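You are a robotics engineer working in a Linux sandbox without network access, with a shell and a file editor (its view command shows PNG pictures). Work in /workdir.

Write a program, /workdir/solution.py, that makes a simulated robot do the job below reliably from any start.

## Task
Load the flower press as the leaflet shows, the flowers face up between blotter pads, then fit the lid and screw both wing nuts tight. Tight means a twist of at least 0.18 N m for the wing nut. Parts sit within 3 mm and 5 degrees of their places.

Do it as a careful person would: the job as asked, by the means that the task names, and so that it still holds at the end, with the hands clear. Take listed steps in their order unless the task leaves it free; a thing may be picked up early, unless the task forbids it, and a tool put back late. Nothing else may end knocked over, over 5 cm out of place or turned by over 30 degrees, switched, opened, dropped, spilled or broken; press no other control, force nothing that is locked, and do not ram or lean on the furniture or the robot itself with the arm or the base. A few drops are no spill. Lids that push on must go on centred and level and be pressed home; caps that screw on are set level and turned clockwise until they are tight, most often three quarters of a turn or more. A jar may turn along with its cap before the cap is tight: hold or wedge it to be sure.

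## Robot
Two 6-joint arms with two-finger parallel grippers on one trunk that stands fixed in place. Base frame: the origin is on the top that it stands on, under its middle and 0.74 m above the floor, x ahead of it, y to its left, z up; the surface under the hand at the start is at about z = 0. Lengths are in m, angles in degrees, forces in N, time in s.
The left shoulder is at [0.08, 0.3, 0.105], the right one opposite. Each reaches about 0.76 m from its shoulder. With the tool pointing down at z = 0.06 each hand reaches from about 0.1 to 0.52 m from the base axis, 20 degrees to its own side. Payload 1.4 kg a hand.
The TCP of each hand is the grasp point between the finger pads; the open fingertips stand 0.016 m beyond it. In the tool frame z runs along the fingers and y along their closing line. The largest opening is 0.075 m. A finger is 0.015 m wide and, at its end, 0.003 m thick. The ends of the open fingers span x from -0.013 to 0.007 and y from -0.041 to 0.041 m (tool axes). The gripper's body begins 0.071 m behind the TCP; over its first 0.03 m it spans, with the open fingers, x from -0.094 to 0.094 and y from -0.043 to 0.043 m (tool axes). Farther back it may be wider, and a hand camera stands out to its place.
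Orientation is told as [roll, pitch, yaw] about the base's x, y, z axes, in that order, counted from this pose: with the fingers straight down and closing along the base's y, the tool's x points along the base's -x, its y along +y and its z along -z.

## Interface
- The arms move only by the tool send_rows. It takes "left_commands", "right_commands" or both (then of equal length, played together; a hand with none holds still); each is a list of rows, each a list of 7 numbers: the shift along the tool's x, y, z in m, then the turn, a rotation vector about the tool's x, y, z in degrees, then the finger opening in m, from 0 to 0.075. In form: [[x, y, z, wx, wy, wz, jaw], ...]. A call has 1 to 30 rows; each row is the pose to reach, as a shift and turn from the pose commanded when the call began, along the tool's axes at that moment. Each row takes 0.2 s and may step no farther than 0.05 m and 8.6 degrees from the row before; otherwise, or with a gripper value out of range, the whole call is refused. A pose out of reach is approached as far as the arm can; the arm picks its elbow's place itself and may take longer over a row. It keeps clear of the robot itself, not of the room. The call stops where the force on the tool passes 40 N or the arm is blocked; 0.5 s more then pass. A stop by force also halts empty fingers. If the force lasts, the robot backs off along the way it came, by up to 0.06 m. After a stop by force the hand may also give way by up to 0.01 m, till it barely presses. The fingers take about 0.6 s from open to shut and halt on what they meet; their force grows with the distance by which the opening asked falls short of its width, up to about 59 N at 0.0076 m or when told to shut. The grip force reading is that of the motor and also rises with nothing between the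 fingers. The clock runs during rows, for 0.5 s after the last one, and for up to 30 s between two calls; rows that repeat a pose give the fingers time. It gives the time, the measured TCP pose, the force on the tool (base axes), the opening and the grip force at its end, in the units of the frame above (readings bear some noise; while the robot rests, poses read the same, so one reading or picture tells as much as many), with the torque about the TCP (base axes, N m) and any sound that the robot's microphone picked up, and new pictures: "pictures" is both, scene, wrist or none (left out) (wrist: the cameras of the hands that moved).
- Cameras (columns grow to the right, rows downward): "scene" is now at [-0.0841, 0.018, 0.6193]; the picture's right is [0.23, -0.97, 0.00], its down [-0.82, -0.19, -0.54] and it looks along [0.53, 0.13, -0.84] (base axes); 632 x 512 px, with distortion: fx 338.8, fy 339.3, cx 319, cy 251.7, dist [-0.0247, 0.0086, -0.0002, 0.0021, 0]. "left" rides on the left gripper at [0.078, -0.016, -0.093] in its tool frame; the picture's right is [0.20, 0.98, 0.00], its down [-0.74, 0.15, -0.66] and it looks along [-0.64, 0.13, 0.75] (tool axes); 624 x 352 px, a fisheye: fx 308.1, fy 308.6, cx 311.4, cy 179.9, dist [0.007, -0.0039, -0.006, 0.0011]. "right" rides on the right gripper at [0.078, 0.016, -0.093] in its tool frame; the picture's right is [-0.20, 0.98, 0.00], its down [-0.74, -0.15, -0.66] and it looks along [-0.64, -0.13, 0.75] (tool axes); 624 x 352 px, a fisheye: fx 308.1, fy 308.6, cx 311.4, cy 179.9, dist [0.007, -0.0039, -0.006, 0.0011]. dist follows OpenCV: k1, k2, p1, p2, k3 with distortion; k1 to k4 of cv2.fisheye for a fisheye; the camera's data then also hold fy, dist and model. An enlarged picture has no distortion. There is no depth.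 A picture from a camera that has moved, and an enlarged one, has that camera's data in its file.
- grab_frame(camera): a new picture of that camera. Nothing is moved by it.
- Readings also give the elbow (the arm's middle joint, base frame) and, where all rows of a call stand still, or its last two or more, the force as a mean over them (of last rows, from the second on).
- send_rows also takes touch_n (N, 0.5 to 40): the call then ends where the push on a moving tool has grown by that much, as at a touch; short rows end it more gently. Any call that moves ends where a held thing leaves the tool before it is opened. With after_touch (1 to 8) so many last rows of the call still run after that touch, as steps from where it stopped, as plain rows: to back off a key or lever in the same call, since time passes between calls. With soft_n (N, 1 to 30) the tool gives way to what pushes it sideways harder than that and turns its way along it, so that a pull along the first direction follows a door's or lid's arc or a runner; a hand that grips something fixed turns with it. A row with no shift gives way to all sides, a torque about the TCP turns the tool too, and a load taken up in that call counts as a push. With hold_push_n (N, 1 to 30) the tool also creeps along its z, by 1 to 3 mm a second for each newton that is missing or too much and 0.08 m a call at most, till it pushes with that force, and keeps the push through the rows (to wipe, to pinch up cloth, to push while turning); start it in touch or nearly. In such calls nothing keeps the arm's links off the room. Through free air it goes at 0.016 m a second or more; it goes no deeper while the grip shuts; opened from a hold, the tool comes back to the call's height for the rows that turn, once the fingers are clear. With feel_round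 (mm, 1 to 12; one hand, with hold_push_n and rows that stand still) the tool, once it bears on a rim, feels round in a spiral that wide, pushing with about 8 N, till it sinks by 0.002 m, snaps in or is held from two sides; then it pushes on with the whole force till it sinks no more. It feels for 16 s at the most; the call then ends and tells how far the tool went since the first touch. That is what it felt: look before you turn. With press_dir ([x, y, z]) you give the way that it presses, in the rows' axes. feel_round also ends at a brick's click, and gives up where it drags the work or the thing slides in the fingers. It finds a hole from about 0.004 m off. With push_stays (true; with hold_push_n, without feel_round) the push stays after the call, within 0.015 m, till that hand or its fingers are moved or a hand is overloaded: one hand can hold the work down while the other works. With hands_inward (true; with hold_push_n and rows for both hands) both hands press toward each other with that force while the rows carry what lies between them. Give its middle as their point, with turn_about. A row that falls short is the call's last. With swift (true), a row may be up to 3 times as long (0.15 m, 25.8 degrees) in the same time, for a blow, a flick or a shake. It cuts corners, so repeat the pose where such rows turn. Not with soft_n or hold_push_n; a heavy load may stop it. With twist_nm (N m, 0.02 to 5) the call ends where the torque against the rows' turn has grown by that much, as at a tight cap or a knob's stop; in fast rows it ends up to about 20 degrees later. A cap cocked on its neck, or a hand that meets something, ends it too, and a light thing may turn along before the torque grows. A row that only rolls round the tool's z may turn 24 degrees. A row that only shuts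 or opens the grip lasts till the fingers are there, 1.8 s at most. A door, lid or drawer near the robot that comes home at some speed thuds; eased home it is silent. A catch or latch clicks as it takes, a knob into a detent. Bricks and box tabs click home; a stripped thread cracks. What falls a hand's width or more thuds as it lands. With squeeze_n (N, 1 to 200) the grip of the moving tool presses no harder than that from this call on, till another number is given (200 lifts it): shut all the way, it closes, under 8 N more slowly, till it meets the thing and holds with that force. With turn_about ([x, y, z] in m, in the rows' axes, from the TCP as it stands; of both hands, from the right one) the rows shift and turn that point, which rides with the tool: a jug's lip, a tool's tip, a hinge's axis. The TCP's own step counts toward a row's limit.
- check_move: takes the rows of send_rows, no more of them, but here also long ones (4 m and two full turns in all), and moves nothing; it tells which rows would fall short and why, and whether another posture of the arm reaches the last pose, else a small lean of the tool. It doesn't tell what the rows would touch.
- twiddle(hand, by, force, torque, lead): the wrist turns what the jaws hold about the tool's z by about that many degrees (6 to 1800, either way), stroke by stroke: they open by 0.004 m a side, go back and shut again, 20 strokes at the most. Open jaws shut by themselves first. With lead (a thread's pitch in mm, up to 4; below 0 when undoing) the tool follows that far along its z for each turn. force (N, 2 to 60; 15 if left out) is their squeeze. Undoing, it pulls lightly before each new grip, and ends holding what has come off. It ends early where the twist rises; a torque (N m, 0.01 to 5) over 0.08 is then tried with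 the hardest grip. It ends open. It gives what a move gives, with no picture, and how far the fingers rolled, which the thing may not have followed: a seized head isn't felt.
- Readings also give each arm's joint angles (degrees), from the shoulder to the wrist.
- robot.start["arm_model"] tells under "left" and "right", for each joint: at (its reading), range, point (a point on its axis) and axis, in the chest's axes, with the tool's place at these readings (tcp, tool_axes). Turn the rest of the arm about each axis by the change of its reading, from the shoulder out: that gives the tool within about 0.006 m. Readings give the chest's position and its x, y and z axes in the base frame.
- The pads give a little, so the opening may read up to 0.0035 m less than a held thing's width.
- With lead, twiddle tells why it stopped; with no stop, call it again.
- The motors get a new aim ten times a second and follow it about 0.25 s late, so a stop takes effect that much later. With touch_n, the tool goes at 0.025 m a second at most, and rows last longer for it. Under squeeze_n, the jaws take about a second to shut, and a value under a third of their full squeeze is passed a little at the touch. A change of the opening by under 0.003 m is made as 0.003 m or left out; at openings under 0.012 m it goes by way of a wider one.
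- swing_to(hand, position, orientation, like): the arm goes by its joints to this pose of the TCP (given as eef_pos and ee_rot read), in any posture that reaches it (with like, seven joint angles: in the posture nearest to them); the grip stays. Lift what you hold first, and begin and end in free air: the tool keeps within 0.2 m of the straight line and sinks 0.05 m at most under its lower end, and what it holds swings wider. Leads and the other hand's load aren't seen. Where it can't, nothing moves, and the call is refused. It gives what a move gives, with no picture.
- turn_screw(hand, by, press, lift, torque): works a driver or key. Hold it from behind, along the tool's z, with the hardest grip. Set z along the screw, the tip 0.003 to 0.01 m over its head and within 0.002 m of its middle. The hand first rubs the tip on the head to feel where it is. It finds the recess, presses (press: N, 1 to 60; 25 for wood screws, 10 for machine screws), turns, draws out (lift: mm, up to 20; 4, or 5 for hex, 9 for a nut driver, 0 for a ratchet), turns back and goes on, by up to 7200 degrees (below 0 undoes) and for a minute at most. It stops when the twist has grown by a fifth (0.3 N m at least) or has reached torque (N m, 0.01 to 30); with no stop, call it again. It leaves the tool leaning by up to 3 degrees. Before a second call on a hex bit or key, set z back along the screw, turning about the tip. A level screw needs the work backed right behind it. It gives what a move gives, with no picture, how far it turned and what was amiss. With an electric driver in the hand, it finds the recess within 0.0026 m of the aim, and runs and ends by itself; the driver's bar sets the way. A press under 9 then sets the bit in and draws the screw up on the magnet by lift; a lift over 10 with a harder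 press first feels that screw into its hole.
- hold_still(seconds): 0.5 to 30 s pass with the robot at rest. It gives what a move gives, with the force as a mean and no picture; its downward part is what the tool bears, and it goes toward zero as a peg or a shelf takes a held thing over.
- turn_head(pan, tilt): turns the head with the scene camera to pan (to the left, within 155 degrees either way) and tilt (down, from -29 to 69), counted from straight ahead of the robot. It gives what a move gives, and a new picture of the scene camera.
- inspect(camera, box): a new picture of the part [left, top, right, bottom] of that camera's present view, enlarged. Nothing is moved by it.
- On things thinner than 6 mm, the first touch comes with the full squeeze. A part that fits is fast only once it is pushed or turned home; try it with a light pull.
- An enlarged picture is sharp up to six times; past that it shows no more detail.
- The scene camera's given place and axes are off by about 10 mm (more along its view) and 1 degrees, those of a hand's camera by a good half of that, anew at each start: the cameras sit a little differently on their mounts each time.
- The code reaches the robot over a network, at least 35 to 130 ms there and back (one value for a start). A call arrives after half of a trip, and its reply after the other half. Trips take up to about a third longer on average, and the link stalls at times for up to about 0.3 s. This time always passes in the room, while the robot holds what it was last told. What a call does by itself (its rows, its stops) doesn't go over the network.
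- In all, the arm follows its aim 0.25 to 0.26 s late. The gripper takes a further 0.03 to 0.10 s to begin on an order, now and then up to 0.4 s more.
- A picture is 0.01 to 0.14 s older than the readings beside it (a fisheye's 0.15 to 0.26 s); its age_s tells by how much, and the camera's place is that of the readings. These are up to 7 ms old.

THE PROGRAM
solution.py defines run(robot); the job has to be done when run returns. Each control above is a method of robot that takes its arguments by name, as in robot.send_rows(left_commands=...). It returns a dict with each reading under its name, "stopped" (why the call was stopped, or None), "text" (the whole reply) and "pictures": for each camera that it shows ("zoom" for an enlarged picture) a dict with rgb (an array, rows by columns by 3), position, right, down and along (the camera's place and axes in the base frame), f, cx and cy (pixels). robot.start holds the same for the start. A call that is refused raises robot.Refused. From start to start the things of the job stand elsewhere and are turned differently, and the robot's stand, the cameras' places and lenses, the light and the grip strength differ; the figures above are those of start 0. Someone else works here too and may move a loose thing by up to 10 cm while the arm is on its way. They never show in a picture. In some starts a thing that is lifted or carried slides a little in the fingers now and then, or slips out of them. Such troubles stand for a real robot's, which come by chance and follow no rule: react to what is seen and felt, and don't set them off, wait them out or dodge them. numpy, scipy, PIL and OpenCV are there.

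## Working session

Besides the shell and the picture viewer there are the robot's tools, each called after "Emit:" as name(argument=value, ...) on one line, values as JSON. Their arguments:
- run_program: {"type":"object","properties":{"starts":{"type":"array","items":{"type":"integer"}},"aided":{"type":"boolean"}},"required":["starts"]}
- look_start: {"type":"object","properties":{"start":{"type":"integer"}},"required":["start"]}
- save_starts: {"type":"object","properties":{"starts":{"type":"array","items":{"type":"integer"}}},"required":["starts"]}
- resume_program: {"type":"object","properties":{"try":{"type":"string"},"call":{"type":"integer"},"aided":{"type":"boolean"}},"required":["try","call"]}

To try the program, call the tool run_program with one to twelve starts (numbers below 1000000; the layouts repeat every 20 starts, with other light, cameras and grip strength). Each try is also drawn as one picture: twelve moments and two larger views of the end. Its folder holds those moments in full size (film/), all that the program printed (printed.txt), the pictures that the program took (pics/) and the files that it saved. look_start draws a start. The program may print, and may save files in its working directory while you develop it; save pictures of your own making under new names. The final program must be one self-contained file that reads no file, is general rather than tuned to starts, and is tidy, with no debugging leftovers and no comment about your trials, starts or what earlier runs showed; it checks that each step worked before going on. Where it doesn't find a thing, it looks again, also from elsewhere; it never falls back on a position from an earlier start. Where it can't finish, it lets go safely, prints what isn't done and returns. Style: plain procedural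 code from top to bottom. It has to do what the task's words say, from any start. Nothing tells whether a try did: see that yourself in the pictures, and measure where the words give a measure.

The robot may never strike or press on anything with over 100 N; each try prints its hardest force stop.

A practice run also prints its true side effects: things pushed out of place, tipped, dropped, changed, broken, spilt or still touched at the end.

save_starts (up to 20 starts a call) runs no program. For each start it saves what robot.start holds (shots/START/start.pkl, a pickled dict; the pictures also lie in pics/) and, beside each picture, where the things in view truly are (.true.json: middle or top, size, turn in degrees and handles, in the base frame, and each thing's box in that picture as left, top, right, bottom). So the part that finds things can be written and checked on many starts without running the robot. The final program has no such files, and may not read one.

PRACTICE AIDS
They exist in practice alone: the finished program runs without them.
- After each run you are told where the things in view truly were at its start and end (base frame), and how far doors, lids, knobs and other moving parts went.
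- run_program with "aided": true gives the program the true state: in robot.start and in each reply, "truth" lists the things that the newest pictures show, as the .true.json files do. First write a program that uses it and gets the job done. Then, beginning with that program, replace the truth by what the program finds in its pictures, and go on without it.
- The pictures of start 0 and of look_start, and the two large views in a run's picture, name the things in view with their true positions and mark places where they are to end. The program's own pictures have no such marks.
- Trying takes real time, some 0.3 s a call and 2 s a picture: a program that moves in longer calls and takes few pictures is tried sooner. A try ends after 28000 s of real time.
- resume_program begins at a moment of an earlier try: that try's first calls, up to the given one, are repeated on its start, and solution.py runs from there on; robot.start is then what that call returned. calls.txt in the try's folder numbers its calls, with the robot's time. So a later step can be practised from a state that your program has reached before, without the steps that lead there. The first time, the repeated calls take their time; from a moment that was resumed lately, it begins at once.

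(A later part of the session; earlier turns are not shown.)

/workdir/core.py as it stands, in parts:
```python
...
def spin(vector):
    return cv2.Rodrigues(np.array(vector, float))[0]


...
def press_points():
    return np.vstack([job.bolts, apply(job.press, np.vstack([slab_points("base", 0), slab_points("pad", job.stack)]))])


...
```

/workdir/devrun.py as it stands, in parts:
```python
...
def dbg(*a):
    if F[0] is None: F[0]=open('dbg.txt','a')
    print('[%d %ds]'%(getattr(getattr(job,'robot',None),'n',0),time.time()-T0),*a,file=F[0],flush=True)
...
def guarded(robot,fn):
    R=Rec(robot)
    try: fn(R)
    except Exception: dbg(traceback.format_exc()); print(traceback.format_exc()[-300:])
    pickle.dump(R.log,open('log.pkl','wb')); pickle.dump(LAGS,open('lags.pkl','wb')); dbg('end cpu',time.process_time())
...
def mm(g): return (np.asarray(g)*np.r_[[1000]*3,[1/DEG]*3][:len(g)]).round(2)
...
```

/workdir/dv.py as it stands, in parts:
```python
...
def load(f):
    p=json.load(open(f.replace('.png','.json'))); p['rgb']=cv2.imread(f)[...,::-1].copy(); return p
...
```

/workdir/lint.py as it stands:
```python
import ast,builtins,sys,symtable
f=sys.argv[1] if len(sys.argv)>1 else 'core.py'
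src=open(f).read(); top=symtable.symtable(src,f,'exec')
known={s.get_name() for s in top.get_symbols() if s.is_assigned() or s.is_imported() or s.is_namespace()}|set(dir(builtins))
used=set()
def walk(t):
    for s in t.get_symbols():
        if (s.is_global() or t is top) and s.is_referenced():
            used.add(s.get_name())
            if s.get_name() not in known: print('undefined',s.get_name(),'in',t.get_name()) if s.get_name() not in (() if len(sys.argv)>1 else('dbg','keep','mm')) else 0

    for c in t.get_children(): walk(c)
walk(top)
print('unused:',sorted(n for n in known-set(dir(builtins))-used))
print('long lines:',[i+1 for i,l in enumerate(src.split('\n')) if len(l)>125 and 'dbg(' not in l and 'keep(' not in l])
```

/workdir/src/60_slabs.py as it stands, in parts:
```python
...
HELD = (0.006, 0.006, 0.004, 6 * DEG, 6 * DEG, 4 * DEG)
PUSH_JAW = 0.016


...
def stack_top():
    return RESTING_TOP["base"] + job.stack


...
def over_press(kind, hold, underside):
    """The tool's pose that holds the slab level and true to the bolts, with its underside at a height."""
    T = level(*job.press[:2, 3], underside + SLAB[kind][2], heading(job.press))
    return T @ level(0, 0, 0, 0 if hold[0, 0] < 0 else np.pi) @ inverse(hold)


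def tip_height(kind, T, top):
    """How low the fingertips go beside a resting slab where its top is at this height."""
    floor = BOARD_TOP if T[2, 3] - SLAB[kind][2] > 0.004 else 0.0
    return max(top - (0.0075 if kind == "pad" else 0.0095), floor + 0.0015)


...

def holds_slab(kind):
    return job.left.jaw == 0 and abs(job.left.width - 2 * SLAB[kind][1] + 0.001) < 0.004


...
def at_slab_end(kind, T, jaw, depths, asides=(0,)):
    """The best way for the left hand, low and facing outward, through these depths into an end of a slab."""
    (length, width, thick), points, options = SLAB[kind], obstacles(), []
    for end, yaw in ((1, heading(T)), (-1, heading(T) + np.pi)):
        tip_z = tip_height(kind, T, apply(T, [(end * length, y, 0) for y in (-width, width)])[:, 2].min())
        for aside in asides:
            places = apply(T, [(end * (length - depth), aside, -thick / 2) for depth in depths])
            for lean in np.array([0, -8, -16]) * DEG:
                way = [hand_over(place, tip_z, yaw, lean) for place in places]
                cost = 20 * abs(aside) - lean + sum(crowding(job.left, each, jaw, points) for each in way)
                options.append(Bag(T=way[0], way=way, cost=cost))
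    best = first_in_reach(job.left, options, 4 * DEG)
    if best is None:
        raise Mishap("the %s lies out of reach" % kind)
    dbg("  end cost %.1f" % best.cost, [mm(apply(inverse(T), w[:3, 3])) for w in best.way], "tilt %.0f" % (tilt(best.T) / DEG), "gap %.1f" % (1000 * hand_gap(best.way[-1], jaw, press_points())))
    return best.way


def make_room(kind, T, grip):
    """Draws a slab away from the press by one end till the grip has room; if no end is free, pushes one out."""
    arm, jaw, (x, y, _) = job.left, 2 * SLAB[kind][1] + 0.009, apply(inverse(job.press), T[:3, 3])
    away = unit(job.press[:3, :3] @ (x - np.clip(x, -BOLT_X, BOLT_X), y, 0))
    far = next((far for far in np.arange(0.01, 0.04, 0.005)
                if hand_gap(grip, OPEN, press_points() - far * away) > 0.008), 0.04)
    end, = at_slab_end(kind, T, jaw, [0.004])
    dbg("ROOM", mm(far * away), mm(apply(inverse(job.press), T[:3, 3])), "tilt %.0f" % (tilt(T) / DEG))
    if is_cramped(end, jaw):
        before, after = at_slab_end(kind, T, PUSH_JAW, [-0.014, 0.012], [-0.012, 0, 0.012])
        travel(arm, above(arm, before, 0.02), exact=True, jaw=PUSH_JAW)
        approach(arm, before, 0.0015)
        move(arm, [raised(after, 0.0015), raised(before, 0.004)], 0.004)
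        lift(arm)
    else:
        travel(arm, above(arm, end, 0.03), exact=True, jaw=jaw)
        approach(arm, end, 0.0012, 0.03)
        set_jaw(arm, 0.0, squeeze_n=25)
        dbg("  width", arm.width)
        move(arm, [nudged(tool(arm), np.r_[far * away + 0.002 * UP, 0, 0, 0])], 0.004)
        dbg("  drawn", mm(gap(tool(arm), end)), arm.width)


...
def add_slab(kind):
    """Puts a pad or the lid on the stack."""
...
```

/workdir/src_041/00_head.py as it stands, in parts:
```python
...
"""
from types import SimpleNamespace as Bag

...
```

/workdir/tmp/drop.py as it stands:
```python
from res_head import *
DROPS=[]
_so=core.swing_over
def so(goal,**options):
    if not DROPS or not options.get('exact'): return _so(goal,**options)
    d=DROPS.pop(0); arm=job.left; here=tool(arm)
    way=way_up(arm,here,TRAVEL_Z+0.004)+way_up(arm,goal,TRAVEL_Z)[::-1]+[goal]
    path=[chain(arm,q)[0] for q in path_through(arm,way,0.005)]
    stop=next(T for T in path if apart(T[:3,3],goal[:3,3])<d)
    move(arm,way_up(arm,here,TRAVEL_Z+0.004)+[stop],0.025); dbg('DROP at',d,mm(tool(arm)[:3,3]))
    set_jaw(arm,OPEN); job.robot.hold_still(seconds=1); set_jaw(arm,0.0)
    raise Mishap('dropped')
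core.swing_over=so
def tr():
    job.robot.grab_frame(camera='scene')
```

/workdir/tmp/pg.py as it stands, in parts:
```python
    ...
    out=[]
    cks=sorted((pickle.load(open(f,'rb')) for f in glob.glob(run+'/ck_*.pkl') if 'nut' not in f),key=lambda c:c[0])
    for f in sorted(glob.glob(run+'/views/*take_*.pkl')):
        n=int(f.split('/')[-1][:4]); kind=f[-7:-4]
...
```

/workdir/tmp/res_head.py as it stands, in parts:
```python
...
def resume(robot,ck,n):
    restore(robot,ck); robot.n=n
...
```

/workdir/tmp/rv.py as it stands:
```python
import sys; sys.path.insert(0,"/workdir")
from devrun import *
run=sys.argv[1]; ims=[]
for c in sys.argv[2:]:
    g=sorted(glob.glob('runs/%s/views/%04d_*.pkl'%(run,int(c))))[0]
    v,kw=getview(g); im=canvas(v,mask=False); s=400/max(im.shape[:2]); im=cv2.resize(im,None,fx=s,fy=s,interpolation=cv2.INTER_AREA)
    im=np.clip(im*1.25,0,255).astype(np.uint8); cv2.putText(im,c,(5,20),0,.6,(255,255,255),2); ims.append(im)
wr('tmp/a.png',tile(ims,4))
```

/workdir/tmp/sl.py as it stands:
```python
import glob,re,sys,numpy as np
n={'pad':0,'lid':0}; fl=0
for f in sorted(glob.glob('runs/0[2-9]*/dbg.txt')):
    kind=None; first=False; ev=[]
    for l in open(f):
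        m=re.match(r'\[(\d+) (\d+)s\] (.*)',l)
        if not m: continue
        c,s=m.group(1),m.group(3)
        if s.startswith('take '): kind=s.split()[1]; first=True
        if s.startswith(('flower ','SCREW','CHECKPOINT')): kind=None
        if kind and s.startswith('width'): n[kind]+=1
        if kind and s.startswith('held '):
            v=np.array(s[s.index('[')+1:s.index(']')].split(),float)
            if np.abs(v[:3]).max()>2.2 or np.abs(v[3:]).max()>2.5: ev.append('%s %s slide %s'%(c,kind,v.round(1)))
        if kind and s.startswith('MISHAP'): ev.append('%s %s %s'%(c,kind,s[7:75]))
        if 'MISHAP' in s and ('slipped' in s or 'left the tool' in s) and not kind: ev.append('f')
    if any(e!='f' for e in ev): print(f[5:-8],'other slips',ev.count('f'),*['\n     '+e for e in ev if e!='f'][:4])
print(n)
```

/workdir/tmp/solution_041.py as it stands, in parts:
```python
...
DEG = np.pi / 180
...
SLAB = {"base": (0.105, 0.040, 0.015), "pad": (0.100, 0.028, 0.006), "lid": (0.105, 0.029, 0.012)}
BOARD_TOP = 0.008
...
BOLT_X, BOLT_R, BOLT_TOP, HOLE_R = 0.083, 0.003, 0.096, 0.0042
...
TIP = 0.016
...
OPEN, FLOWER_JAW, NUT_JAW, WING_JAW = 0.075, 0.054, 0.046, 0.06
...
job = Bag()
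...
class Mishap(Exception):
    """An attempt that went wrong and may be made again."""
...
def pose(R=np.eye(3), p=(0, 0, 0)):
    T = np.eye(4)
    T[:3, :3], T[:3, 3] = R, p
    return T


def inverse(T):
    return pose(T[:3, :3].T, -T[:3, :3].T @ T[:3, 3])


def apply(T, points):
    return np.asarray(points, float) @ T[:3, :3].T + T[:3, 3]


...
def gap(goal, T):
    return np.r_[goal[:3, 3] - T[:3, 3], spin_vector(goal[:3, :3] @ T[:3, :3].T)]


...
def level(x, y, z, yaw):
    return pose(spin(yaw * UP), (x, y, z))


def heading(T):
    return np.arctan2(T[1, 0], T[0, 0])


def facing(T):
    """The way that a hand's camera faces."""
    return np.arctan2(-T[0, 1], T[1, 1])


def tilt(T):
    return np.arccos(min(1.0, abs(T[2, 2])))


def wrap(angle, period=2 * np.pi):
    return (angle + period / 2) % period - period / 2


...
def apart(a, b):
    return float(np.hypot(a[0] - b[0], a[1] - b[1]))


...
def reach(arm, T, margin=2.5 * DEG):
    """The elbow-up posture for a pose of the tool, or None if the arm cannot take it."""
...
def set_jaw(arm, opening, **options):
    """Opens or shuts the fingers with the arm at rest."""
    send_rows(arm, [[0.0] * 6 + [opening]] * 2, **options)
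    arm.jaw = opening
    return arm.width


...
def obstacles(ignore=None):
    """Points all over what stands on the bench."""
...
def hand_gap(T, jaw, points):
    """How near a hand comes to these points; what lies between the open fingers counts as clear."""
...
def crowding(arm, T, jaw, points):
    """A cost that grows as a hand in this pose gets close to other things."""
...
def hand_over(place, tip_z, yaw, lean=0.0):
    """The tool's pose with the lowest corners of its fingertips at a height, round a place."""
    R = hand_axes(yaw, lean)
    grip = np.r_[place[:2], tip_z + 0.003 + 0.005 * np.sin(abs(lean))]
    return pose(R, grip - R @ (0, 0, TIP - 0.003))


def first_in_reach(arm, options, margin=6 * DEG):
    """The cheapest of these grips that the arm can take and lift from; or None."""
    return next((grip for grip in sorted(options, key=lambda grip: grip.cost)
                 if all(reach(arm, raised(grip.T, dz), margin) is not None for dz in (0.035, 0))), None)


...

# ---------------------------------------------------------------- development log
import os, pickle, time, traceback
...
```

```bash
cd /workdir; grep -v glide runs/046_start53/dbg.txt | cut -c1-170 | head -90
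```

```text
[161 334s] grip cost 0.4 [ 1.62 -0.02  9.01] tilt 7 yaw -90
[163 338s] take pad 0.97 152 [ 0.28  1.56  0.18 -0.32  0.1   0.12]
[163 339s] grip cost 0.4 [ 1.56 -0.    9.02] tilt 7 yaw -90
[166 344s] width 0.0552 20.9
[167 348s] DROP at 0.2 [363.49 315.5  133.92]
[170 354s] MISHAP dropped
[174 359s] press 0.76 51 [ 0.23 -1.93 -0.11  0.03  0.02  0.1 ]
[174 359s] on top pad 0.37 66 [-2.86  0.48  4.11  2.65 -3.31  0.16]
[176 361s] press 0.80 82 [ 0.12  0.07 -0.62  0.08  0.03  0.01]
[176 361s] pad 0.89 84 [-0.71  2.41  0.15 -0.06 -0.24 -0.07]
[176 362s]   laid 0.96 0.90 False True [-48.38  -0.87] tilt 4
[176 362s]   laid 0.92 0.57 False True [46.87 -0.27] tilt 4
[176 362s]   laid 0.95 0.88 False True [-0.57  0.28] tilt 5
[179 365s] grip cost 0.4 [ 1.82 -0.02  9.35] tilt 11 yaw -90
[181 369s] take pad 0.94 147 [-0.5   0.18  1.   -0.4   0.16 -0.2 ]
[181 369s] grip cost 0.4 [1.85 0.01 9.39] tilt 11 yaw -91
[183 375s] width 0.055 22.8
[184 378s] DROP at 0.15 [358.13 266.24 131.53]
[187 386s] MISHAP dropped
[191 391s] press 0.81 55 [-0.11 -0.46 -0.15  0.02  0.07 -0.06]
[191 391s] on top pad 0.35 62 [-2.18 -1.9  -1.84  0.53 -1.37 -0.06]
[193 393s] press 0.74 75 [-0.22  0.   -0.69  0.04  0.01 -0.  ]
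[193 393s] pad 0.89 88 [-0.72  2.48  0.1  -0.09 -0.33 -0.11]
[193 394s]   laid 0.91 0.66 False True [47.04 -0.66] tilt 3
[193 394s]   laid 0.93 0.86 False True [-0.79  0.01] tilt 4
[193 394s]   laid 0.96 0.82 False True [-45.74   2.91] tilt 6
[193 394s] flower yellow [0.3354 0.1628 0.0343] 1.00 left [0.1] 9
[195 398s] see yellow 0.98 1.00 False True [ 0.14  0.41 -0.01] [335.51 163.25  29.76] tilt 2
[216 495s] width 0.0364 0.1
[217 498s] width 0.0364 0.1
[217 498s] low way 0
[219 502s] in hand 0.92 0.73 False False [ 6.41  4.   -0.31  9.28 -3.26 -0.  ]
[225 517s] press 0.80 83 [ 0.53  0.97 -0.53  0.08  0.02  0.12]
[225 517s] pad 0.93 99 [-0.44  3.02  0.19 -0.01 -0.2  -0.19]
[225 518s]   laid 0.92 0.61 False True [46.54  0.56] tilt 4
[225 518s]   laid 0.93 0.80 False True [-1.09  1.32] tilt 4
[225 518s]   laid 0.96 0.92 False True [-44.74   8.83] tilt 5
[225 518s] flower yellow [0.3334 0.0718 0.0343] 1.00 left [0.2] 11
[227 525s] see yellow 0.97 0.83 False True [-0.01 -1.63 -0.02] [333.39  70.19  29.81] tilt 2
[229 530s] width 0.0352 0.9
[230 531s] width 0.0352 0.6
[230 531s] low way 1
[233 542s] in hand 0.98 0.92 False True [ 0.08 -0.72  0.14 -0.25  0.06  0.  ]
[243 561s] press 0.75 76 [-0.33  1.63 -0.16  0.   -0.17 -0.1 ]
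[243 561s] pad 0.93 99 [-0.36  1.06  0.49 -0.07 -0.21 -0.14]
[243 561s]   laid 0.93 0.84 False True [49.3   0.39] tilt 4
[243 561s]   laid 0.94 0.88 False True [0.06 1.39] tilt 4
[243 561s]   laid 0.96 0.85 False True [-43.6    8.75] tilt 5
[243 561s] flower yellow [0.3416 0.1626 0.0347] 1.00 left [0.1] 9
[245 565s] see yellow 0.97 0.93 False True [-0.13  0.07 -0.  ] [341.44 162.65  30.16] tilt 3
[247 574s] width 0.036 0.1
[248 577s] width 0.036 0.1
[248 577s] low way 0
[250 581s] in hand 0.91 0.70 False False [ 5.96  5.73 -0.78 16.77 -7.34 -0.  ]
[257 592s] press 0.64 58 [-1.13 -0.13 -0.02 -0.02 -0.16  0.38]
[257 592s] press 0.64 59 [-1.13 -0.18 -0.29 -0.15 -0.3   0.39]
[261 596s] press 0.72 70 [-0.55 -0.34 -0.2  -0.08 -0.17 -0.82]
[261 596s] pad 0.92 93 [ 0.35  0.79  0.45 -0.08 -0.21  0.48]
[261 597s]   laid 0.93 0.78 False True [49.63  1.25] tilt 5
[261 597s]   laid 0.94 0.86 False True [0.27 1.94] tilt 4
[261 597s]   laid 0.96 0.86 False True [-44.24  10.08] tilt 4
[261 597s] flower yellow [0.3339 0.0691 0.0346] 1.00 left [0.2] 11
[263 604s] see yellow 0.98 0.97 False True [ 0.06 -0.95 -0.03] [333.94  68.1   30.06] tilt 2
[266 610s] !! call 266 send_rows stopped in row 2 (left hand): the held thing left the tool; the commanded pose is now the measured one []
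[266 610s] width 0.0352 1.7
[267 611s] width 0.0352 1.3
[267 611s] low way 1
[270 620s] in hand 0.99 0.97 False True [0.11 0.31 0.16 0.58 0.52 0.  ]
[277 635s] press 0.73 75 [-0.04  0.09 -0.45  0.02 -0.16  0.05]
[277 635s] pad 0.92 95 [ 0.35  0.83  0.34  0.01 -0.2   0.47]
[277 635s]   laid 0.93 0.73 False True [48.57 -0.88] tilt 5
[277 635s]   laid 0.94 0.86 False True [0.47 1.9 ] tilt 5
[277 636s]   laid 0.96 0.92 False True [-44.25  10.12] tilt 4
[277 636s] flower yellow [0.3421 0.1631 0.0345] 1.00 left [0.1] 9
[279 640s] see yellow 0.98 0.93 False True [ 0.1  -0.16  0.01] [342.15 162.95  30.03] tilt 4
[282 652s] width 0.0351 0.4
[283 653s] width 0.0351 0.5
[283 653s] low way 0
[285 659s] in hand 0.99 0.53 False True [ 0.19  1.43  0.19 -2.28 -0.06 -0.  ]
[291 673s] press 0.78 81 [-0.91  0.09 -0.17  0.02 -0.12  0.38]
[291 673s] pad 0.97 94 [ 0.21  1.33  0.47  0.04 -0.12  0.62]
[291 673s]   laid 0.92 0.72 False True [48.88 -0.46] tilt 4
[291 673s]   laid 0.97 0.95 False True [-47.89   1.26] tilt 5
[291 673s]   laid 0.94 0.80 False True [0.31 1.14] tilt 4
[299 688s] grip cost 1.5 [43.02  2.82  8.7 ] tilt 12 yaw -82
[301 693s] take pad 0.90 168 [ 1.52  0.97  0.03 -0.13  0.24  0.1 ]
[301 693s] grip cost 1.5 [43.02  2.86  8.7 ] tilt 12 yaw -82
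[305 710s] width 0.0248 22.4
[305 710s] MISHAP the pad was not gripped
[310 717s] press 0.86 90 [-0.07 -0.09 -0.33  0.03 -0.15 -0.01]
```

```bash
cd /workdir; grep -v glide runs/046_start53/dbg.txt | cut -c1-170 | tail -n +91 | grep -v "laid\|\] pad\|see yel\|width 0.03\|low way\|in hand"; python3 tmp/rv.py 046_start53 171 188 191 225 301 306 310 $(ls runs/046_start53/views | grep mishap | tail -1 | cut -c1-4)
```

```text
[315 727s] grip cost 0.7 [-1.44  0.82  8.81] tilt 5 yaw 97
[317 733s] take pad 0.97 152 [ 0.26 -0.55  0.96 -0.04 -0.17  0.04]
[317 733s] grip cost 0.7 [-1.44  0.8   8.8 ] tilt 5 yaw 97
[322 741s] width 0.0554 21.4
[325 755s] held pad 0.91 139 1 [-0.31  0.32  0.27 -0.03  0.03 -0.06]
[335 779s] first [-0.32  0.29  0.25 -0.11  0.26 -0.14]
[336 780s] held pad 0.93 143 1 [0.04 0.05 0.04 0.02 0.05 0.03]
[337 784s] down [-0.42  1.15 -0.41 -0.17  0.16 -0.13]
[341 791s] press 0.93 63 [-0.12  0.01  0.01 -0.04 -0.18  0.02]
[341 791s] on top pad 0.98 175 [ 0.51 -1.31  0.24 -0.1   0.04 -0.06]
[341 791s] DONE 1
[342 791s] grip cost 0.0 [ 0.03 -0.    8.5 ] tilt 0 yaw -90
[344 795s] take pad 0.97 151 [ 0.27  0.49  0.43 -0.31 -0.05 -0.14]
[344 795s] grip cost 0.0 [-0.02 -0.01  8.5 ] tilt 0 yaw -90
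[346 801s] width 0.0554 21.5
[347 806s] DROP at 0.11 [312.08 227.12 129.04]
[350 812s] MISHAP dropped
[354 817s] press 0.76 50 [ 0.22  0.41 -0.05 -0.04 -0.14  0.13]
[354 817s] on top pad 0.98 174 [-0.1  -1.49 -5.84 -0.1   0.03 -0.9 ]
[356 819s] press 0.72 49 [-0.15 -0.46  0.05 -0.04 -0.18 -0.16]
[359 822s] grip cost 0.7 [19.79 -2.85  8.28] tilt 3 yaw 73
[362 831s] take pad 0.99 137 [-0.19 -0.3   0.46 -0.14 -0.56 -0.07]
[362 831s] grip cost 0.7 [19.79 -2.93  8.25] tilt 3 yaw 73
[364 850s] width 0.0278 22.3
[364 850s] MISHAP the pad was not gripped
[370 863s] press 0.81 55 [-0.03 -0.23  0.04 -0.05 -0.14 -0.04]
[373 866s] grip cost 0.8 [19.79 -2.05  8.51] tilt 3 yaw 76
[376 874s] take pad 0.99 138 [ 0.07 -0.26  0.54 -0.08 -0.46 -0.05]
[376 874s] grip cost 0.7 [19.79 -2.12  8.5 ] tilt 3 yaw 76
[378 892s] width 0.0283 22.4
[378 892s] MISHAP the pad was not gripped
[384 905s] press 0.79 54 [-0.43  0.46 -0.   -0.05 -0.12  0.1 ]
[387 908s] grip cost 1.4 [29.79 -1.84  8.56] tilt 3 yaw 79
[390 916s] take pad 0.98 131 [ 0.07 -0.38  0.59 -0.09 -0.53 -0.09]
[390 916s] grip cost 1.4 [29.79 -1.92  8.54] tilt 3 yaw 79
[392 923s] width 0.0 11.2
[392 923s] MISHAP the pad was not gripped
[398 935s] press 0.91 62 [-0.01 -0.32  0.12  0.01 -0.12 -0.17]
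[401 938s] grip cost 2.1 [38.24  0.06  9.25] tilt 10 yaw 80
[404 947s] take pad 0.99 130 [ 0.05 -0.43  0.47  0.03 -0.35 -0.09]
[404 947s] grip cost 2.2 [38.24  0.01  9.26] tilt 10 yaw 80
[406 953s] width 0.0552 21.2
[409 971s] held pad 0.95 121 1 [-0.41  0.29  0.2  -0.    0.15 -0.1 ]
[422 1003s] first [ 0.37 -0.3  -2.9  -0.48  0.52  0.01]
[423 1004s] held pad 0.94 121 1 [-0.02  0.03  0.16  0.24 -0.09 -0.  ]
[424 1012s] down [ 0.6  -1.06 -1.29 -1.01  0.4  -0.08]
[428 1019s] press 0.95 63 [ 0.1   0.17 -0.19 -0.02 -0.12 -0.05]
[428 1019s] on top pad 0.98 174 [-1.01  0.44 -0.23 -0.12  0.14  0.02]
[428 1019s] DONE 2
[429 1020s] end cpu 22.876547679
```

View /workdir/tmp/a.png

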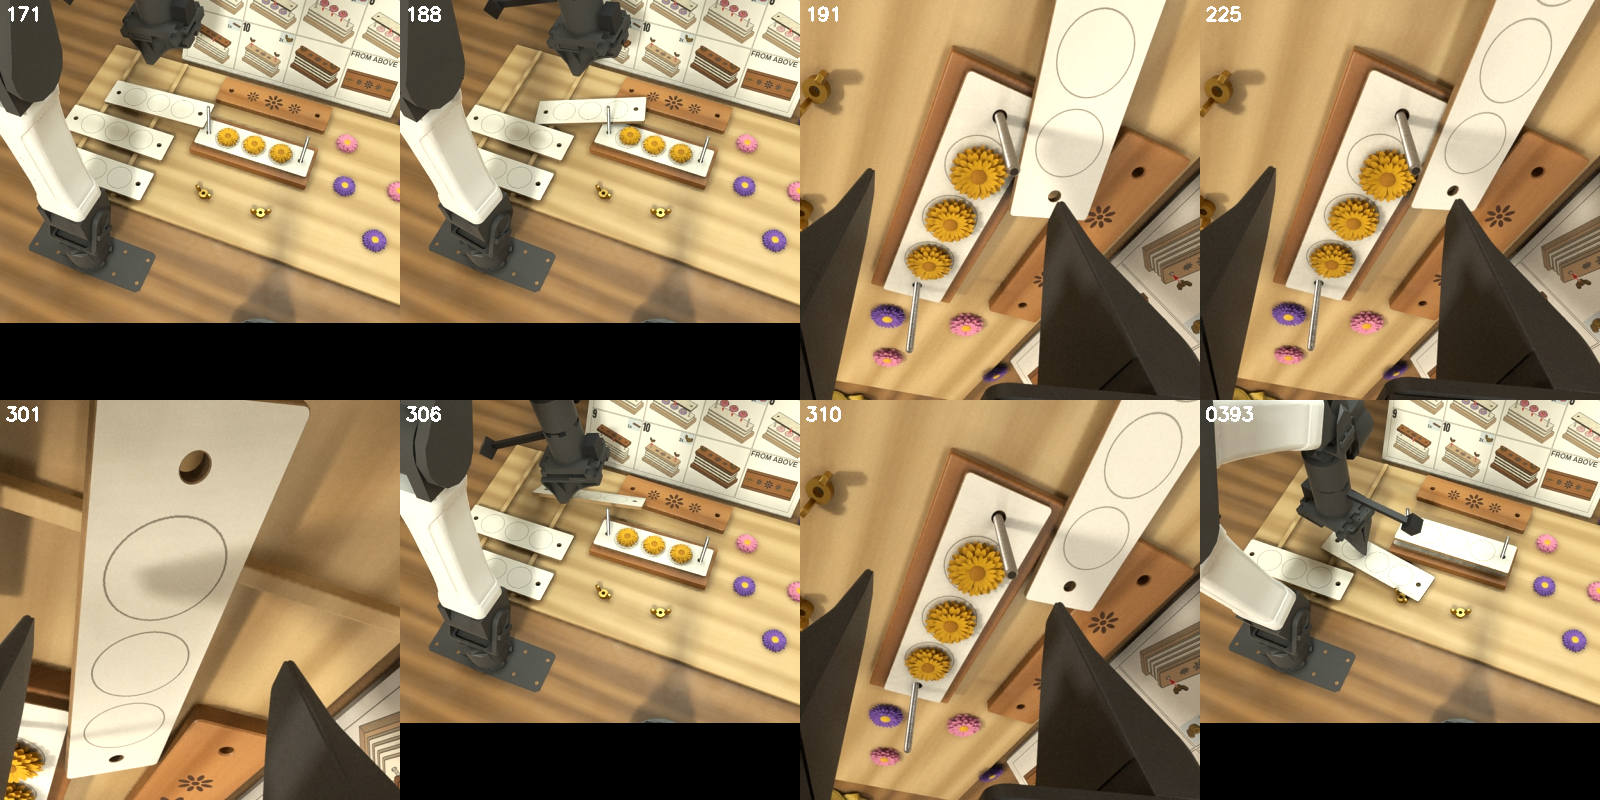

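```bash
cd /workdir; python3 tmp/sl.py | cut -c1-100 | awk '/other slips/{h=$0; next} {print h " | " $0}' | grep -v "not gripped\|met some\|no longer\|too near\|dropped\|fell short" | cut -c1-130 | tail -60
```

```text
029_start12 other slips 1  |      377 lid stopped in row 6 (left hand): the held thing left the tool; the comm
029_start4 other slips 3  |      461 lid slide [ 0.   0.3 -0.4 -5.6 -0.7 -0.4]
029_start7 other slips 1  |      406 lid slide [ 0.2  0.3 -0.4 -5.9  3.5  0.1]
034_start14 other slips 2  |      192 pad slide [ 0.1 -0.3 -0.5 -2.8  0.1 -0.3]
034_start18 other slips 2  |      405 pad slide [ 0.  -0.4 -2.3 -0.4  0.4  0.2]
034_start19 other slips 2  |      164 pad slide [-0.7 -0.1 -5.9 -0.3  0.8 -0.2] 
034_start19 other slips 2  |      423 pad slide [ 0.2  0.5 -4.3 -0.6 -0.1 -0.2]
035_start27 other slips 0  |      66 pad slide [-0.   0.2  1.2 -4.  -0.2  0.1] 
035_start27 other slips 0  |      367 pad slide [-0.   0.1 -0.2 -2.8 -0.  -0. ]
039_start25 other slips 0  |      185 pad slide [ 0.4 -0.1 -3.2 -0.1  0.1  0.3]
040_start43 other slips 0  |      52 pad slide [ 1.   0.5 -2.3  3.3 -0.2  0.5] 
040_start43 other slips 0  |      421 lid slide [ 0.6  0.7 -2.6 -0.6 -0.1  0.4] 
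040_start43 other slips 0  |      433 lid stopped in row 14 (left hand): the held thing left the tool; the com
040_start45 other slips 1  |      432 pad stopped in row 10 (left hand): the held thing left the tool; the com
040_start46 other slips 0  |      159 pad slide [ 0.3  0.6 -3.9 -0.2 -0.1  0.2]
040_start51 other slips 0  |      381 pad slide [ 0.4  0.4 -2.5 -0.6 -0.2  0.3]
041_start53 other slips 0  |      54 pad slide [ 0.8 -0.9 -8.2  6.7  0.4  0.3]
041_start58 other slips 1  |      423 lid stopped in row 25 (left hand): the held thing left the tool; the com 
041_start59 other slips 1  |      380 pad slide [ 0.1  0.4 -5.6 -0.7  0.1  0.4] 
041_start59 other slips 1  |      397 lid stopped in row 10 (left hand): the held thing left the tool; the com 
041_start59 other slips 1  |      418 lid stopped in row 5 (left hand): the held thing left the tool; the comm
041_start61 other slips 0  |      435 lid slide [-0.5 -0.4 -5.6 -0.9 -0.4 -0.4]
041_start66 other slips 0  |      52 pad slide [-0.1  0.1  0.9 -2.9 -1.  -0.1]
044_start58 other slips 0  |      483 lid slide [-1.  -0.6 -2.8 -0.4  0.2 -0.1]
045_start58 other slips 0  |      487 lid slide [-0.2 -0.1 -4.  -0.5  0.3 -0. ]
046_start53 other slips 0  | {'pad': 254, 'lid': 61}
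```

```bash
cd /workdir; python3 - <<'E'
p='src/60_slabs.py'; s=open(p).read()
a=s.index('def tip_height'); b=s.index('def holds_slab')
s=s[:a]+'''def lowest_tip(kind, T):
    """How low the fingertips may go beside a resting slab."""
    return 0.0015 + (BOARD_TOP if T[2, 3] - SLAB[kind][2] > 0.004 else 0.0)


def slab_grip(kind, T):
    """The pose in which the left hand best takes a resting slab across its width."""
    arm, points, options = job.left, obstacles(), []
    for turn in (0, np.pi):
        for shift in np.arange(-0.04, 0.041, 0.01):
            place = apply(T, (shift, 0, 0))
            face = pose(T[:3, :3], place) if tilt(T) > 2 * DEG else level(*place, heading(T))
            for lean in np.array([0, 7, 14, 21]) * DEG:
                grip = face @ hand_over(np.zeros(2), -GRIP_DEPTH[kind], turn, lean)
                tips = apply(grip, [(0, side * OPEN / 2, TIP) for side in (-1, 1)])
                grip[:3, 3] += max(0, lowest_tip(kind, T) - tips[:, 2].min()) * face[:3, 2]
                hover, down = (over_press(kind, inverse(grip) @ T, z) for z in (BOLT_TOP + 0.018, stack_top()))
                cost = (20 * abs(shift) + 3 * lean + 0.1 * abs(wrap(heading(T) + turn - heading(job.press)))
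                        + crowding(arm, grip, OPEN, points) + crowding(arm, down, OPEN, job.bolts)
                        + 10 * (reach(arm, hover) is None))
                options.append(Bag(T=grip, cost=cost))
    grip = first_in_reach(arm, options, 4 * DEG)
    if grip is None:
        raise Mishap("the %s lies out of reach" % kind)
    dbg("grip cost %.1f" % grip.cost, mm(apply(inverse(T), grip.T[:3, 3])), "tilt %.0f yaw %.0f" % (tilt(grip.T) / DEG, facing(grip.T) / DEG))
    return grip.T


'''+s[b:]
s=s.replace('''        tip_z = tip_height(kind, T, apply(T, [(end * length, y, 0) for y in (-width, width)])[:, 2].min())
''','''        corners = apply(T, [(end * length, y, 0) for y in (-width, width)])
        tip_z = max(corners[:, 2].min() - GRIP_DEPTH[kind], lowest_tip(kind, T))
''')
s=s.replace('PUSH_JAW = 0.016\n','GRIP_DEPTH, SQUEEZE, PUSH_JAW = {"pad": 0.0075, "lid": 0.0095}, {"pad": 25, "lid": 50}, 0.016\n')
s=s.replace('''    set_jaw(arm, 0.0, squeeze_n=25)
    dbg("width", arm.width, arm.reply["left_grasp_force"])''','''    set_jaw(arm, 0.0, squeeze_n=SQUEEZE[kind])
    dbg("width", arm.width, arm.reply["left_grasp_force"])''')
s=s.replace('set_jaw(arm, 0.0, squeeze_n=25)','set_jaw(arm, 0.0, squeeze_n=SQUEEZE["pad"])')
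open(p,'w').write(s)
E
./build.sh; python3 lint.py; grep -n "squeeze_n" src/*.py; cat > tmp/pg2.py <<'E'
import sys; sys.path.insert(0,"/workdir")
from devrun import *
import types
old=types.ModuleType('old'); exec(open('tmp/solution_041.py').read().split('# ---------------------------------------------------------------- development log')[0],old.__dict__)
old.job=job; old.dbg=lambda *a:None; old.mm=mm; core.dbg=lambda *a:None
for run in sorted(glob.glob('runs/041_start5[2-9]'))+sorted(glob.glob('runs/041_start6*'))+['runs/046_start53']:
    out=[]
    cks=sorted((pickle.load(open(f,'rb')) for f in glob.glob(run.replace('046','041')+'/ck_*.pkl') if 'nut' not in f),key=lambda c:c[0])
    for f in sorted(glob.glob(run+'/views/*take_*.pkl')):
        n=int(f.split('/')[-1][:4]); kind=f[-7:-4]
        d,kw=pickle.load(open(f,'rb')); T=kw['T']
        st=[c for c in cks if c[0]<=(n if '046' not in run else 161)][-1][1]; vars(job).update(st)
        job.slabs={k:[P for P in v if apart(P[:3,3],T[:3,3])>0.03] for k,v in st['slabs'].items()}
        g=slab_grip(kind,T); g0=old.slab_grip(kind,T); d=gap(g,g0)
        out.append('%s%.1fmm/%.1f°'%(kind[0],np.linalg.norm(d[:3])*1000,np.linalg.norm(d[3:])/DEG)+(' [roll %.0f gap %.0f z %.1f]'%(np.arcsin(T[2,1])/DEG,1000*hand_gap(g,OPEN,press_points()),1000*apply(inverse(T)@g,(0,0,TIP))[2]) if tilt(T)>3*DEG else ''))
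    print(run[5:],' '.join(out))
E
python3 tmp/pg2.py
```

```text
unused: ['run']
long lines: []
src/60_slabs.py:151:        set_jaw(arm, 0.0, squeeze_n=SQUEEZE["pad"])
src/60_slabs.py:175:    set_jaw(arm, 0.0, squeeze_n=SQUEEZE[kind])
src/70_flowers.py:95:        set_jaw(arm, opening, squeeze_n=200)
src/80_nuts.py:86:    width = set_jaw(arm, 0.0, squeeze_n=200)
041_start52 p0.0mm/0.0° p0.0mm/0.0° p0.0mm/0.0° p0.0mm/0.0° l0.0mm/0.0°
041_start53 p0.0mm/0.0° p0.0mm/0.0° p0.0mm/0.0° p0.0mm/0.0° l0.0mm/0.0°
041_start54 p0.0mm/0.0° p0.0mm/0.0° p0.0mm/0.0° p0.0mm/0.0° l0.0mm/0.0°
041_start55 p0.0mm/0.0° p0.0mm/0.0° p0.0mm/0.0° p0.0mm/0.0° l0.0mm/0.0°
041_start56 p0.0mm/0.0° p0.0mm/0.0° p0.0mm/0.0° p0.0mm/0.0° l0.0mm/0.0°
041_start57 p0.0mm/0.0° p0.0mm/0.0° p0.0mm/0.0° p0.0mm/0.0° l0.0mm/0.0°
041_start58 p0.0mm/0.0° p0.0mm/0.0° p0.0mm/0.0° p0.0mm/0.0° l0.0mm/0.0° l3.5mm/180.0° [roll -20 gap -5 z -7.1] l3.3mm/180.0° [roll -20 gap -5 z -7.4] l3.3mm/180.0° [roll -19 gap -5 z -7.4] l3.3mm/180.0° [roll -19 gap -6 z -7.4] l28.6mm/178.8° [roll -19 gap -6 z -7.1]
041_start59 p0.0mm/0.0° p0.0mm/0.0° p0.0mm/0.0° p0.0mm/0.0° l0.0mm/0.0° l0.0mm/0.0° l0.0mm/0.0°
041_start61 p0.0mm/0.0° p0.0mm/0.0° p0.0mm/0.0° p0.0mm/0.0° l0.0mm/0.0°
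041_start64 p0.0mm/0.0° p0.0mm/0.0° p0.0mm/0.0° p0.0mm/0.0° l0.0mm/0.0°
041_start66 p0.0mm/0.0° p0.0mm/0.0° p0.0mm/0.0° p0.0mm/0.0° l0.0mm/0.0°Traceback (most recent call last):
  File "/workdir/tmp/pg2.py", line 14, in <module>
    g=slab_grip(kind,T); g0=old.slab_grip(kind,T); d=gap(g,g0)
  File "/workdir/core.py", line 1596, in slab_grip
    raise Mishap("the %s lies out of reach" % kind)
core.Mishap: the pad lies out of reach
```

```bash
cd /workdir; python3 - <<'E'
p='src/60_slabs.py'; s=open(p).read()
a=s.index('def slab_grip'); b=s.index('def holds_slab')
s=s[:a]+'''def slab_grips(kind, T):
    """Poses of the left hand across a resting slab, square to it or, if it lies askew, nearer to upright."""
    roll = np.arcsin(T[2, 1]) * (tilt(T) > 2 * DEG)
    for shift in np.arange(-0.04, 0.041, 0.01):
        place = apply(T, (shift, 0, 0))
        face = pose(T[:3, :3], place) if tilt(T) > 2 * DEG else level(*place, heading(T))
        for skew in np.linspace(0, roll, 1 + int(abs(roll) / (4 * DEG))):
            bed, depth = face @ pose(spin([-skew, 0, 0])), GRIP_DEPTH[kind] + SLAB[kind][1] * abs(skew)
            for turn, lean in product((0, np.pi), np.array([0, 7, 14, 21]) * DEG):
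                grip = bed @ hand_over(np.zeros(2), -depth, turn, lean)
                tips = apply(grip, [(0, side * OPEN / 2, TIP) for side in (-1, 1)])
                grip[:3, 3] += max(0, lowest_tip(kind, T) - tips[:, 2].min()) * bed[:3, 2]
                yield Bag(T=grip, cost=20 * abs(shift) + 3 * lean + 8 * abs(skew)
                          + 0.1 * abs(wrap(heading(T) + turn - heading(job.press))))


def slab_grip(kind, T):
    """The pose in which the left hand best takes a resting slab."""
    arm, points, options = job.left, obstacles(), list(slab_grips(kind, T))
    for grip in options:
        hover, down = (over_press(kind, inverse(grip.T) @ T, z) for z in (BOLT_TOP + 0.018, stack_top()))
        grip.cost += (crowding(arm, grip.T, OPEN, points) + crowding(arm, down, OPEN, job.bolts)
                      + 10 * (reach(arm, hover) is None))
    grip = first_in_reach(arm, options, 4 * DEG)
    if grip is None:
        raise Mishap("the %s lies out of reach" % kind)
    dbg("grip cost %.1f" % grip.cost, mm(apply(inverse(T), grip.T[:3, 3])), "tilt %.0f yaw %.0f" % (tilt(grip.T) / DEG, facing(grip.T) / DEG))
    return grip.T


'''+s[b:]
open(p,'w').write(s)
p='src/00_head.py'; s=open(p).read()
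s=s.replace('from types import','from itertools import product\nfrom types import')
open(p,'w').write(s)
p='tmp/pg2.py'; s=open(p).read()
s=s.replace("' [roll %.0f gap","' [skew %.0f roll %.0f gap").replace("%(np.arcsin(T[2,1])/DEG,","%(np.arcsin((inverse(T)@g)[2,1])/DEG,np.arcsin(T[2,1])/DEG,")
open(p,'w').write(s)
E
./build.sh; python3 lint.py; time python3 tmp/pg2.py | tail -8
```

```text
unused: ['run']
long lines: []
041_start56 p0.0mm/0.0° p0.0mm/0.0° p0.0mm/0.0° p0.0mm/0.0° l0.0mm/0.0°
041_start57 p0.0mm/0.0° p0.0mm/0.0° p0.0mm/0.0° p0.0mm/0.0° l0.0mm/0.0°
041_start58 p0.0mm/0.0° p0.0mm/0.0° p0.0mm/0.0° p0.0mm/0.0° l0.0mm/0.0° l3.5mm/180.0° [skew -0 roll -20 gap -5 z -7.1] l3.3mm/180.0° [skew -0 roll -20 gap -5 z -7.4] l3.3mm/180.0° [skew -0 roll -19 gap -5 z -7.4] l3.3mm/180.0° [skew 0 roll -19 gap -6 z -7.4] l28.6mm/178.8° [skew 0 roll -19 gap -6 z -7.1]
041_start59 p0.0mm/0.0° p0.0mm/0.0° p0.0mm/0.0° p0.0mm/0.0° l0.0mm/0.0° l0.0mm/0.0° l0.0mm/0.0°
041_start61 p0.0mm/0.0° p0.0mm/0.0° p0.0mm/0.0° p0.0mm/0.0° l0.0mm/0.0°
041_start64 p0.0mm/0.0° p0.0mm/0.0° p0.0mm/0.0° p0.0mm/0.0° l0.0mm/0.0°
041_start66 p0.0mm/0.0° p0.0mm/0.0° p0.0mm/0.0° p0.0mm/0.0° l0.0mm/0.0°
046_start53 p0.0mm/0.0° p1.3mm/180.0° [skew 0 roll 0 gap 10 z -6.9] p61.5mm/15.4° [skew 5 roll 18 gap 3 z -9.1] p1.7mm/8.7° [skew 0 roll 5 gap 6 z -7.5] p0.0mm/0.0° p9.0mm/178.8° [skew 0 roll -20 gap 3 z -5.5] p4.0mm/180.0° [skew 0 roll -14 gap 5 z -6.9] p28.3mm/14.5° [skew 0 roll -13 gap 2 z -5.6] p0.3mm/0.0°
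real	0m14.232s
user	0m14.198s
sys	0m0.099s
```

```bash
cd /workdir; python3 - <<'E'
p='src/60_slabs.py'; s=open(p).read()
s=s.replace('''                grip[:3, 3] += max(0, lowest_tip(kind, T) - tips[:, 2].min()) * bed[:3, 2]
                yield Bag(T=grip, cost=20 * abs(shift) + 3 * lean + 8 * abs(skew)
''','''                short = max(0, lowest_tip(kind, T) - tips[:, 2].min())
                grip[:3, 3] += short * bed[:3, 2]
                yield Bag(T=grip, cost=20 * abs(shift) + 3 * lean + 8 * abs(skew) + 150 * short
''')
open(p,'w').write(s)
E
./build.sh; python3 lint.py; cat > solution.py <<'E'
import sys; sys.path.insert(0,'/workdir'); sys.path.insert(0,'/workdir/tmp')
from drop import *
def go(robot):
    resume(robot,'/workdir/runs/041_start53/ck_yellow_161.pkl',161)
    DROPS[:]=[0.17]
    add_slab('pad'); dbg('DONE 1'); tr()
    DROPS[:]=[0.11]
    add_slab('pad'); dbg('DONE 2'); tr()
    DROPS[:]=[0.075,0.05]
    add_slab('lid'); dbg('DONE 3'); tr()
def run(robot): guarded(robot,go)
E
```

```text
unused: ['run']
long lines: []
```

Emit:
resume_program(try="041_start53", call=161, aided=true)

```text
start 53: the program ran to its end; ended at 593 s after 108 calls; force stops 0; side effects: none; picture: runs/047_start53/film.png
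truly, at the start (base frame, m): press base middle [0.327, 0.12, 0.052], turned -90.0 degrees; blotter pad middle [0.191, 0.36, 0.019], turned -90.0 degrees; yellow chrysanthemum head middle [0.213, -0.008, 0.013], turned -34.0 degrees; yellow chrysanthemum head middle [0.35, -0.204, 0.013], turned -107.0 degrees; yellow chrysanthemum head middle [0.274, -0.211, 0.013], turned 12.0 degrees; blotter pad middle [0.275, 0.36, 0.019], turned -90.0 degrees; purple aster head middle [0.237, -0.113, 0.013], turned -39.0 degrees; purple aster head middle [0.317, -0.045, 0.013], turned 8.0 degrees; purple aster head middle [0.489, -0.123, 0.01], turned -172.0 degrees; blotter pad middle [0.359, 0.36, 0.019], turned -90.0 degrees; pink daisy head middle [0.21, -0.234, 0.011], turned -92.0 degrees; pink daisy head middle [0.339, -0.132, 0.013], turned -120.0 degrees; pink daisy head middle [0.404, -0.028, 0.013], turned -74.0 degrees; blotter pad middle [0.443, 0.36, 0.019], turned -90.0 degrees; press lid middle [0.439, 0.12, 0.014], turned -90.0 degrees; wing nut middle [0.217, 0.17, 0.017], turned -110.0 degrees
truly, at the end (base frame, m): press base middle [0.326, 0.12, 0.052], turned -90.0 degrees; blotter pad middle [0.191, 0.36, 0.019], turned -90.0 degrees; yellow chrysanthemum head middle [0.326, 0.168, 0.035], turned -75.0 degrees; yellow chrysanthemum head middle [0.325, 0.073, 0.035], turned -96.0 degrees; yellow chrysanthemum head middle [0.325, 0.12, 0.035], turned 1.0 degrees; blotter pad middle [0.28, 0.22, 0.033], turned -93.0 degrees; purple aster head middle [0.237, -0.113, 0.013], turned -39.0 degrees; purple aster head middle [0.317, -0.045, 0.013], turned 8.0 degrees; purple aster head middle [0.489, -0.123, 0.01], turned -172.0 degrees; blotter pad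 middle [0.326, 0.119, 0.042], turned 90.0 degrees; pink daisy head middle [0.21, -0.234, 0.011], turned -92.0 degrees; pink daisy head middle [0.339, -0.132, 0.013], turned -120.0 degrees; pink daisy head middle [0.404, -0.028, 0.013], turned -74.0 degrees; blotter pad middle [0.324, 0.121, 0.027], turned -90.0 degrees; press lid middle [0.439, 0.12, 0.014], turned -90.0 degrees; wing nut middle [0.217, 0.17, 0.017], turned -110.0 degrees
~^^
  File "/workdir/core.py", line 1532, in look_at_press
    for _ in attempts(3, "the press could not be made out"):
             ~~~~~~~~^^^^^^^^^^^^^^^^^^^^^^^^^^^^^^^^^^^^^^
  File "/workdir/core.py", line 1493, in attempts
    raise Trouble(what)
core.Trouble: the press could not be made out
```

```bash
cd /workdir; grep -v glide runs/047_start53/dbg.txt | cut -c1-150 | grep -v "laid\|\] pad\|see yel\|width 0.03\|low way\|in hand\|\] press"| head -90
```

```text
[161 1s] grip cost 0.4 [ 1.62 -0.02  9.01] tilt 7 yaw -90
[163 6s] take pad 0.97 152 [ 0.08  1.13  0.36 -0.2   0.05  0.07]
[163 6s] grip cost 0.4 [ 1.58 -0.01  9.01] tilt 7 yaw -90
[166 12s] width 0.0554 20.4
[167 16s] DROP at 0.17 [358.24 285.59 132.72]
[170 23s] MISHAP dropped
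[174 28s] on top pad 0.32 57 [-2.17 -1.34 -1.52  0.48 -1.16 -0.18]
[176 32s] flower yellow [0.3365 0.1638 0.0345] 1.00 left [0.1] 9
[196 96s] flower yellow [0.3385 0.1656 0.0345] 1.00 left [0.1] 9
[217 149s] grip cost 0.7 [-1.58  0.    9.01] tilt 5 yaw 104
[219 156s] take pad 0.98 154 [ 0.34 -0.58  0.67  0.03 -0.19 -0.12]
[219 156s] grip cost 0.7 [-1.58  0.    9.01] tilt 4 yaw 104
[222 163s] width 0.0554 20.6
[225 178s] held pad 0.94 143 1 [ 0.14  0.15  0.33  0.07 -0.04 -0.04]
[237 208s] first [-0.02 -0.07 -1.32 -0.11  0.45 -0.06]
[238 209s] held pad 0.95 146 1 [ 0.01 -0.04 -4.94 -0.02  0.6   0.08]
[239 214s] down [-0.19 -0.28  0.38 -0.08 -0.16 -0.23]
[243 220s] on top pad 0.99 177 [ 0.03 -1.56  0.38 -0.14  0.13  0.14]
[243 220s] DONE 1
[244 221s] grip cost 0.0 [ 0.03 -0.    8.5 ] tilt 0 yaw -90
[246 224s] take pad 0.97 152 [-0.55  0.3   0.57 -0.26  0.01 -0.14]
[246 224s] grip cost 0.0 [-0.01 -0.    8.5 ] tilt 0 yaw -90
[248 230s] width 0.0554 20.9
[249 235s] DROP at 0.11 [312.85 224.95 127.19]
[252 242s] MISHAP dropped
[269 262s] Traceback (most recent call last):
  File "/workdir/devrun.py", line 39, in guarded
    try: fn(R)
         ~~^^^
  File "solution.py", line 8, in go
    add_slab('pad'); dbg('DONE 2'); tr()
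    ~~~~~~~~^^^^^^^
  File "/workdir/core.py", line 1793, in add_slab
    if grip is not None and slab_is_on(kind):
                            ~~~~~~~~~~^^^^^^
  File "/workdir/core.py", line 1765, in slab_is_on
    fit = fit_top(look_at_press(), kind)
                  ~~~~~~~~~~~~~^^
  File "/workdir/core.py", line 1532, in look_at_press
    for _ in attempts(3, "the press could not be made out"):
             ~~~~~~~~^^^^^^^^^^^^^^^^^^^^^^^^^^^^^^^^^^^^^^
  File "/workdir/core.py", line 1493, in attempts
    raise Trouble(what)
core.Trouble: the press could not be made out

[269 262s] end cpu 11.239133502
```

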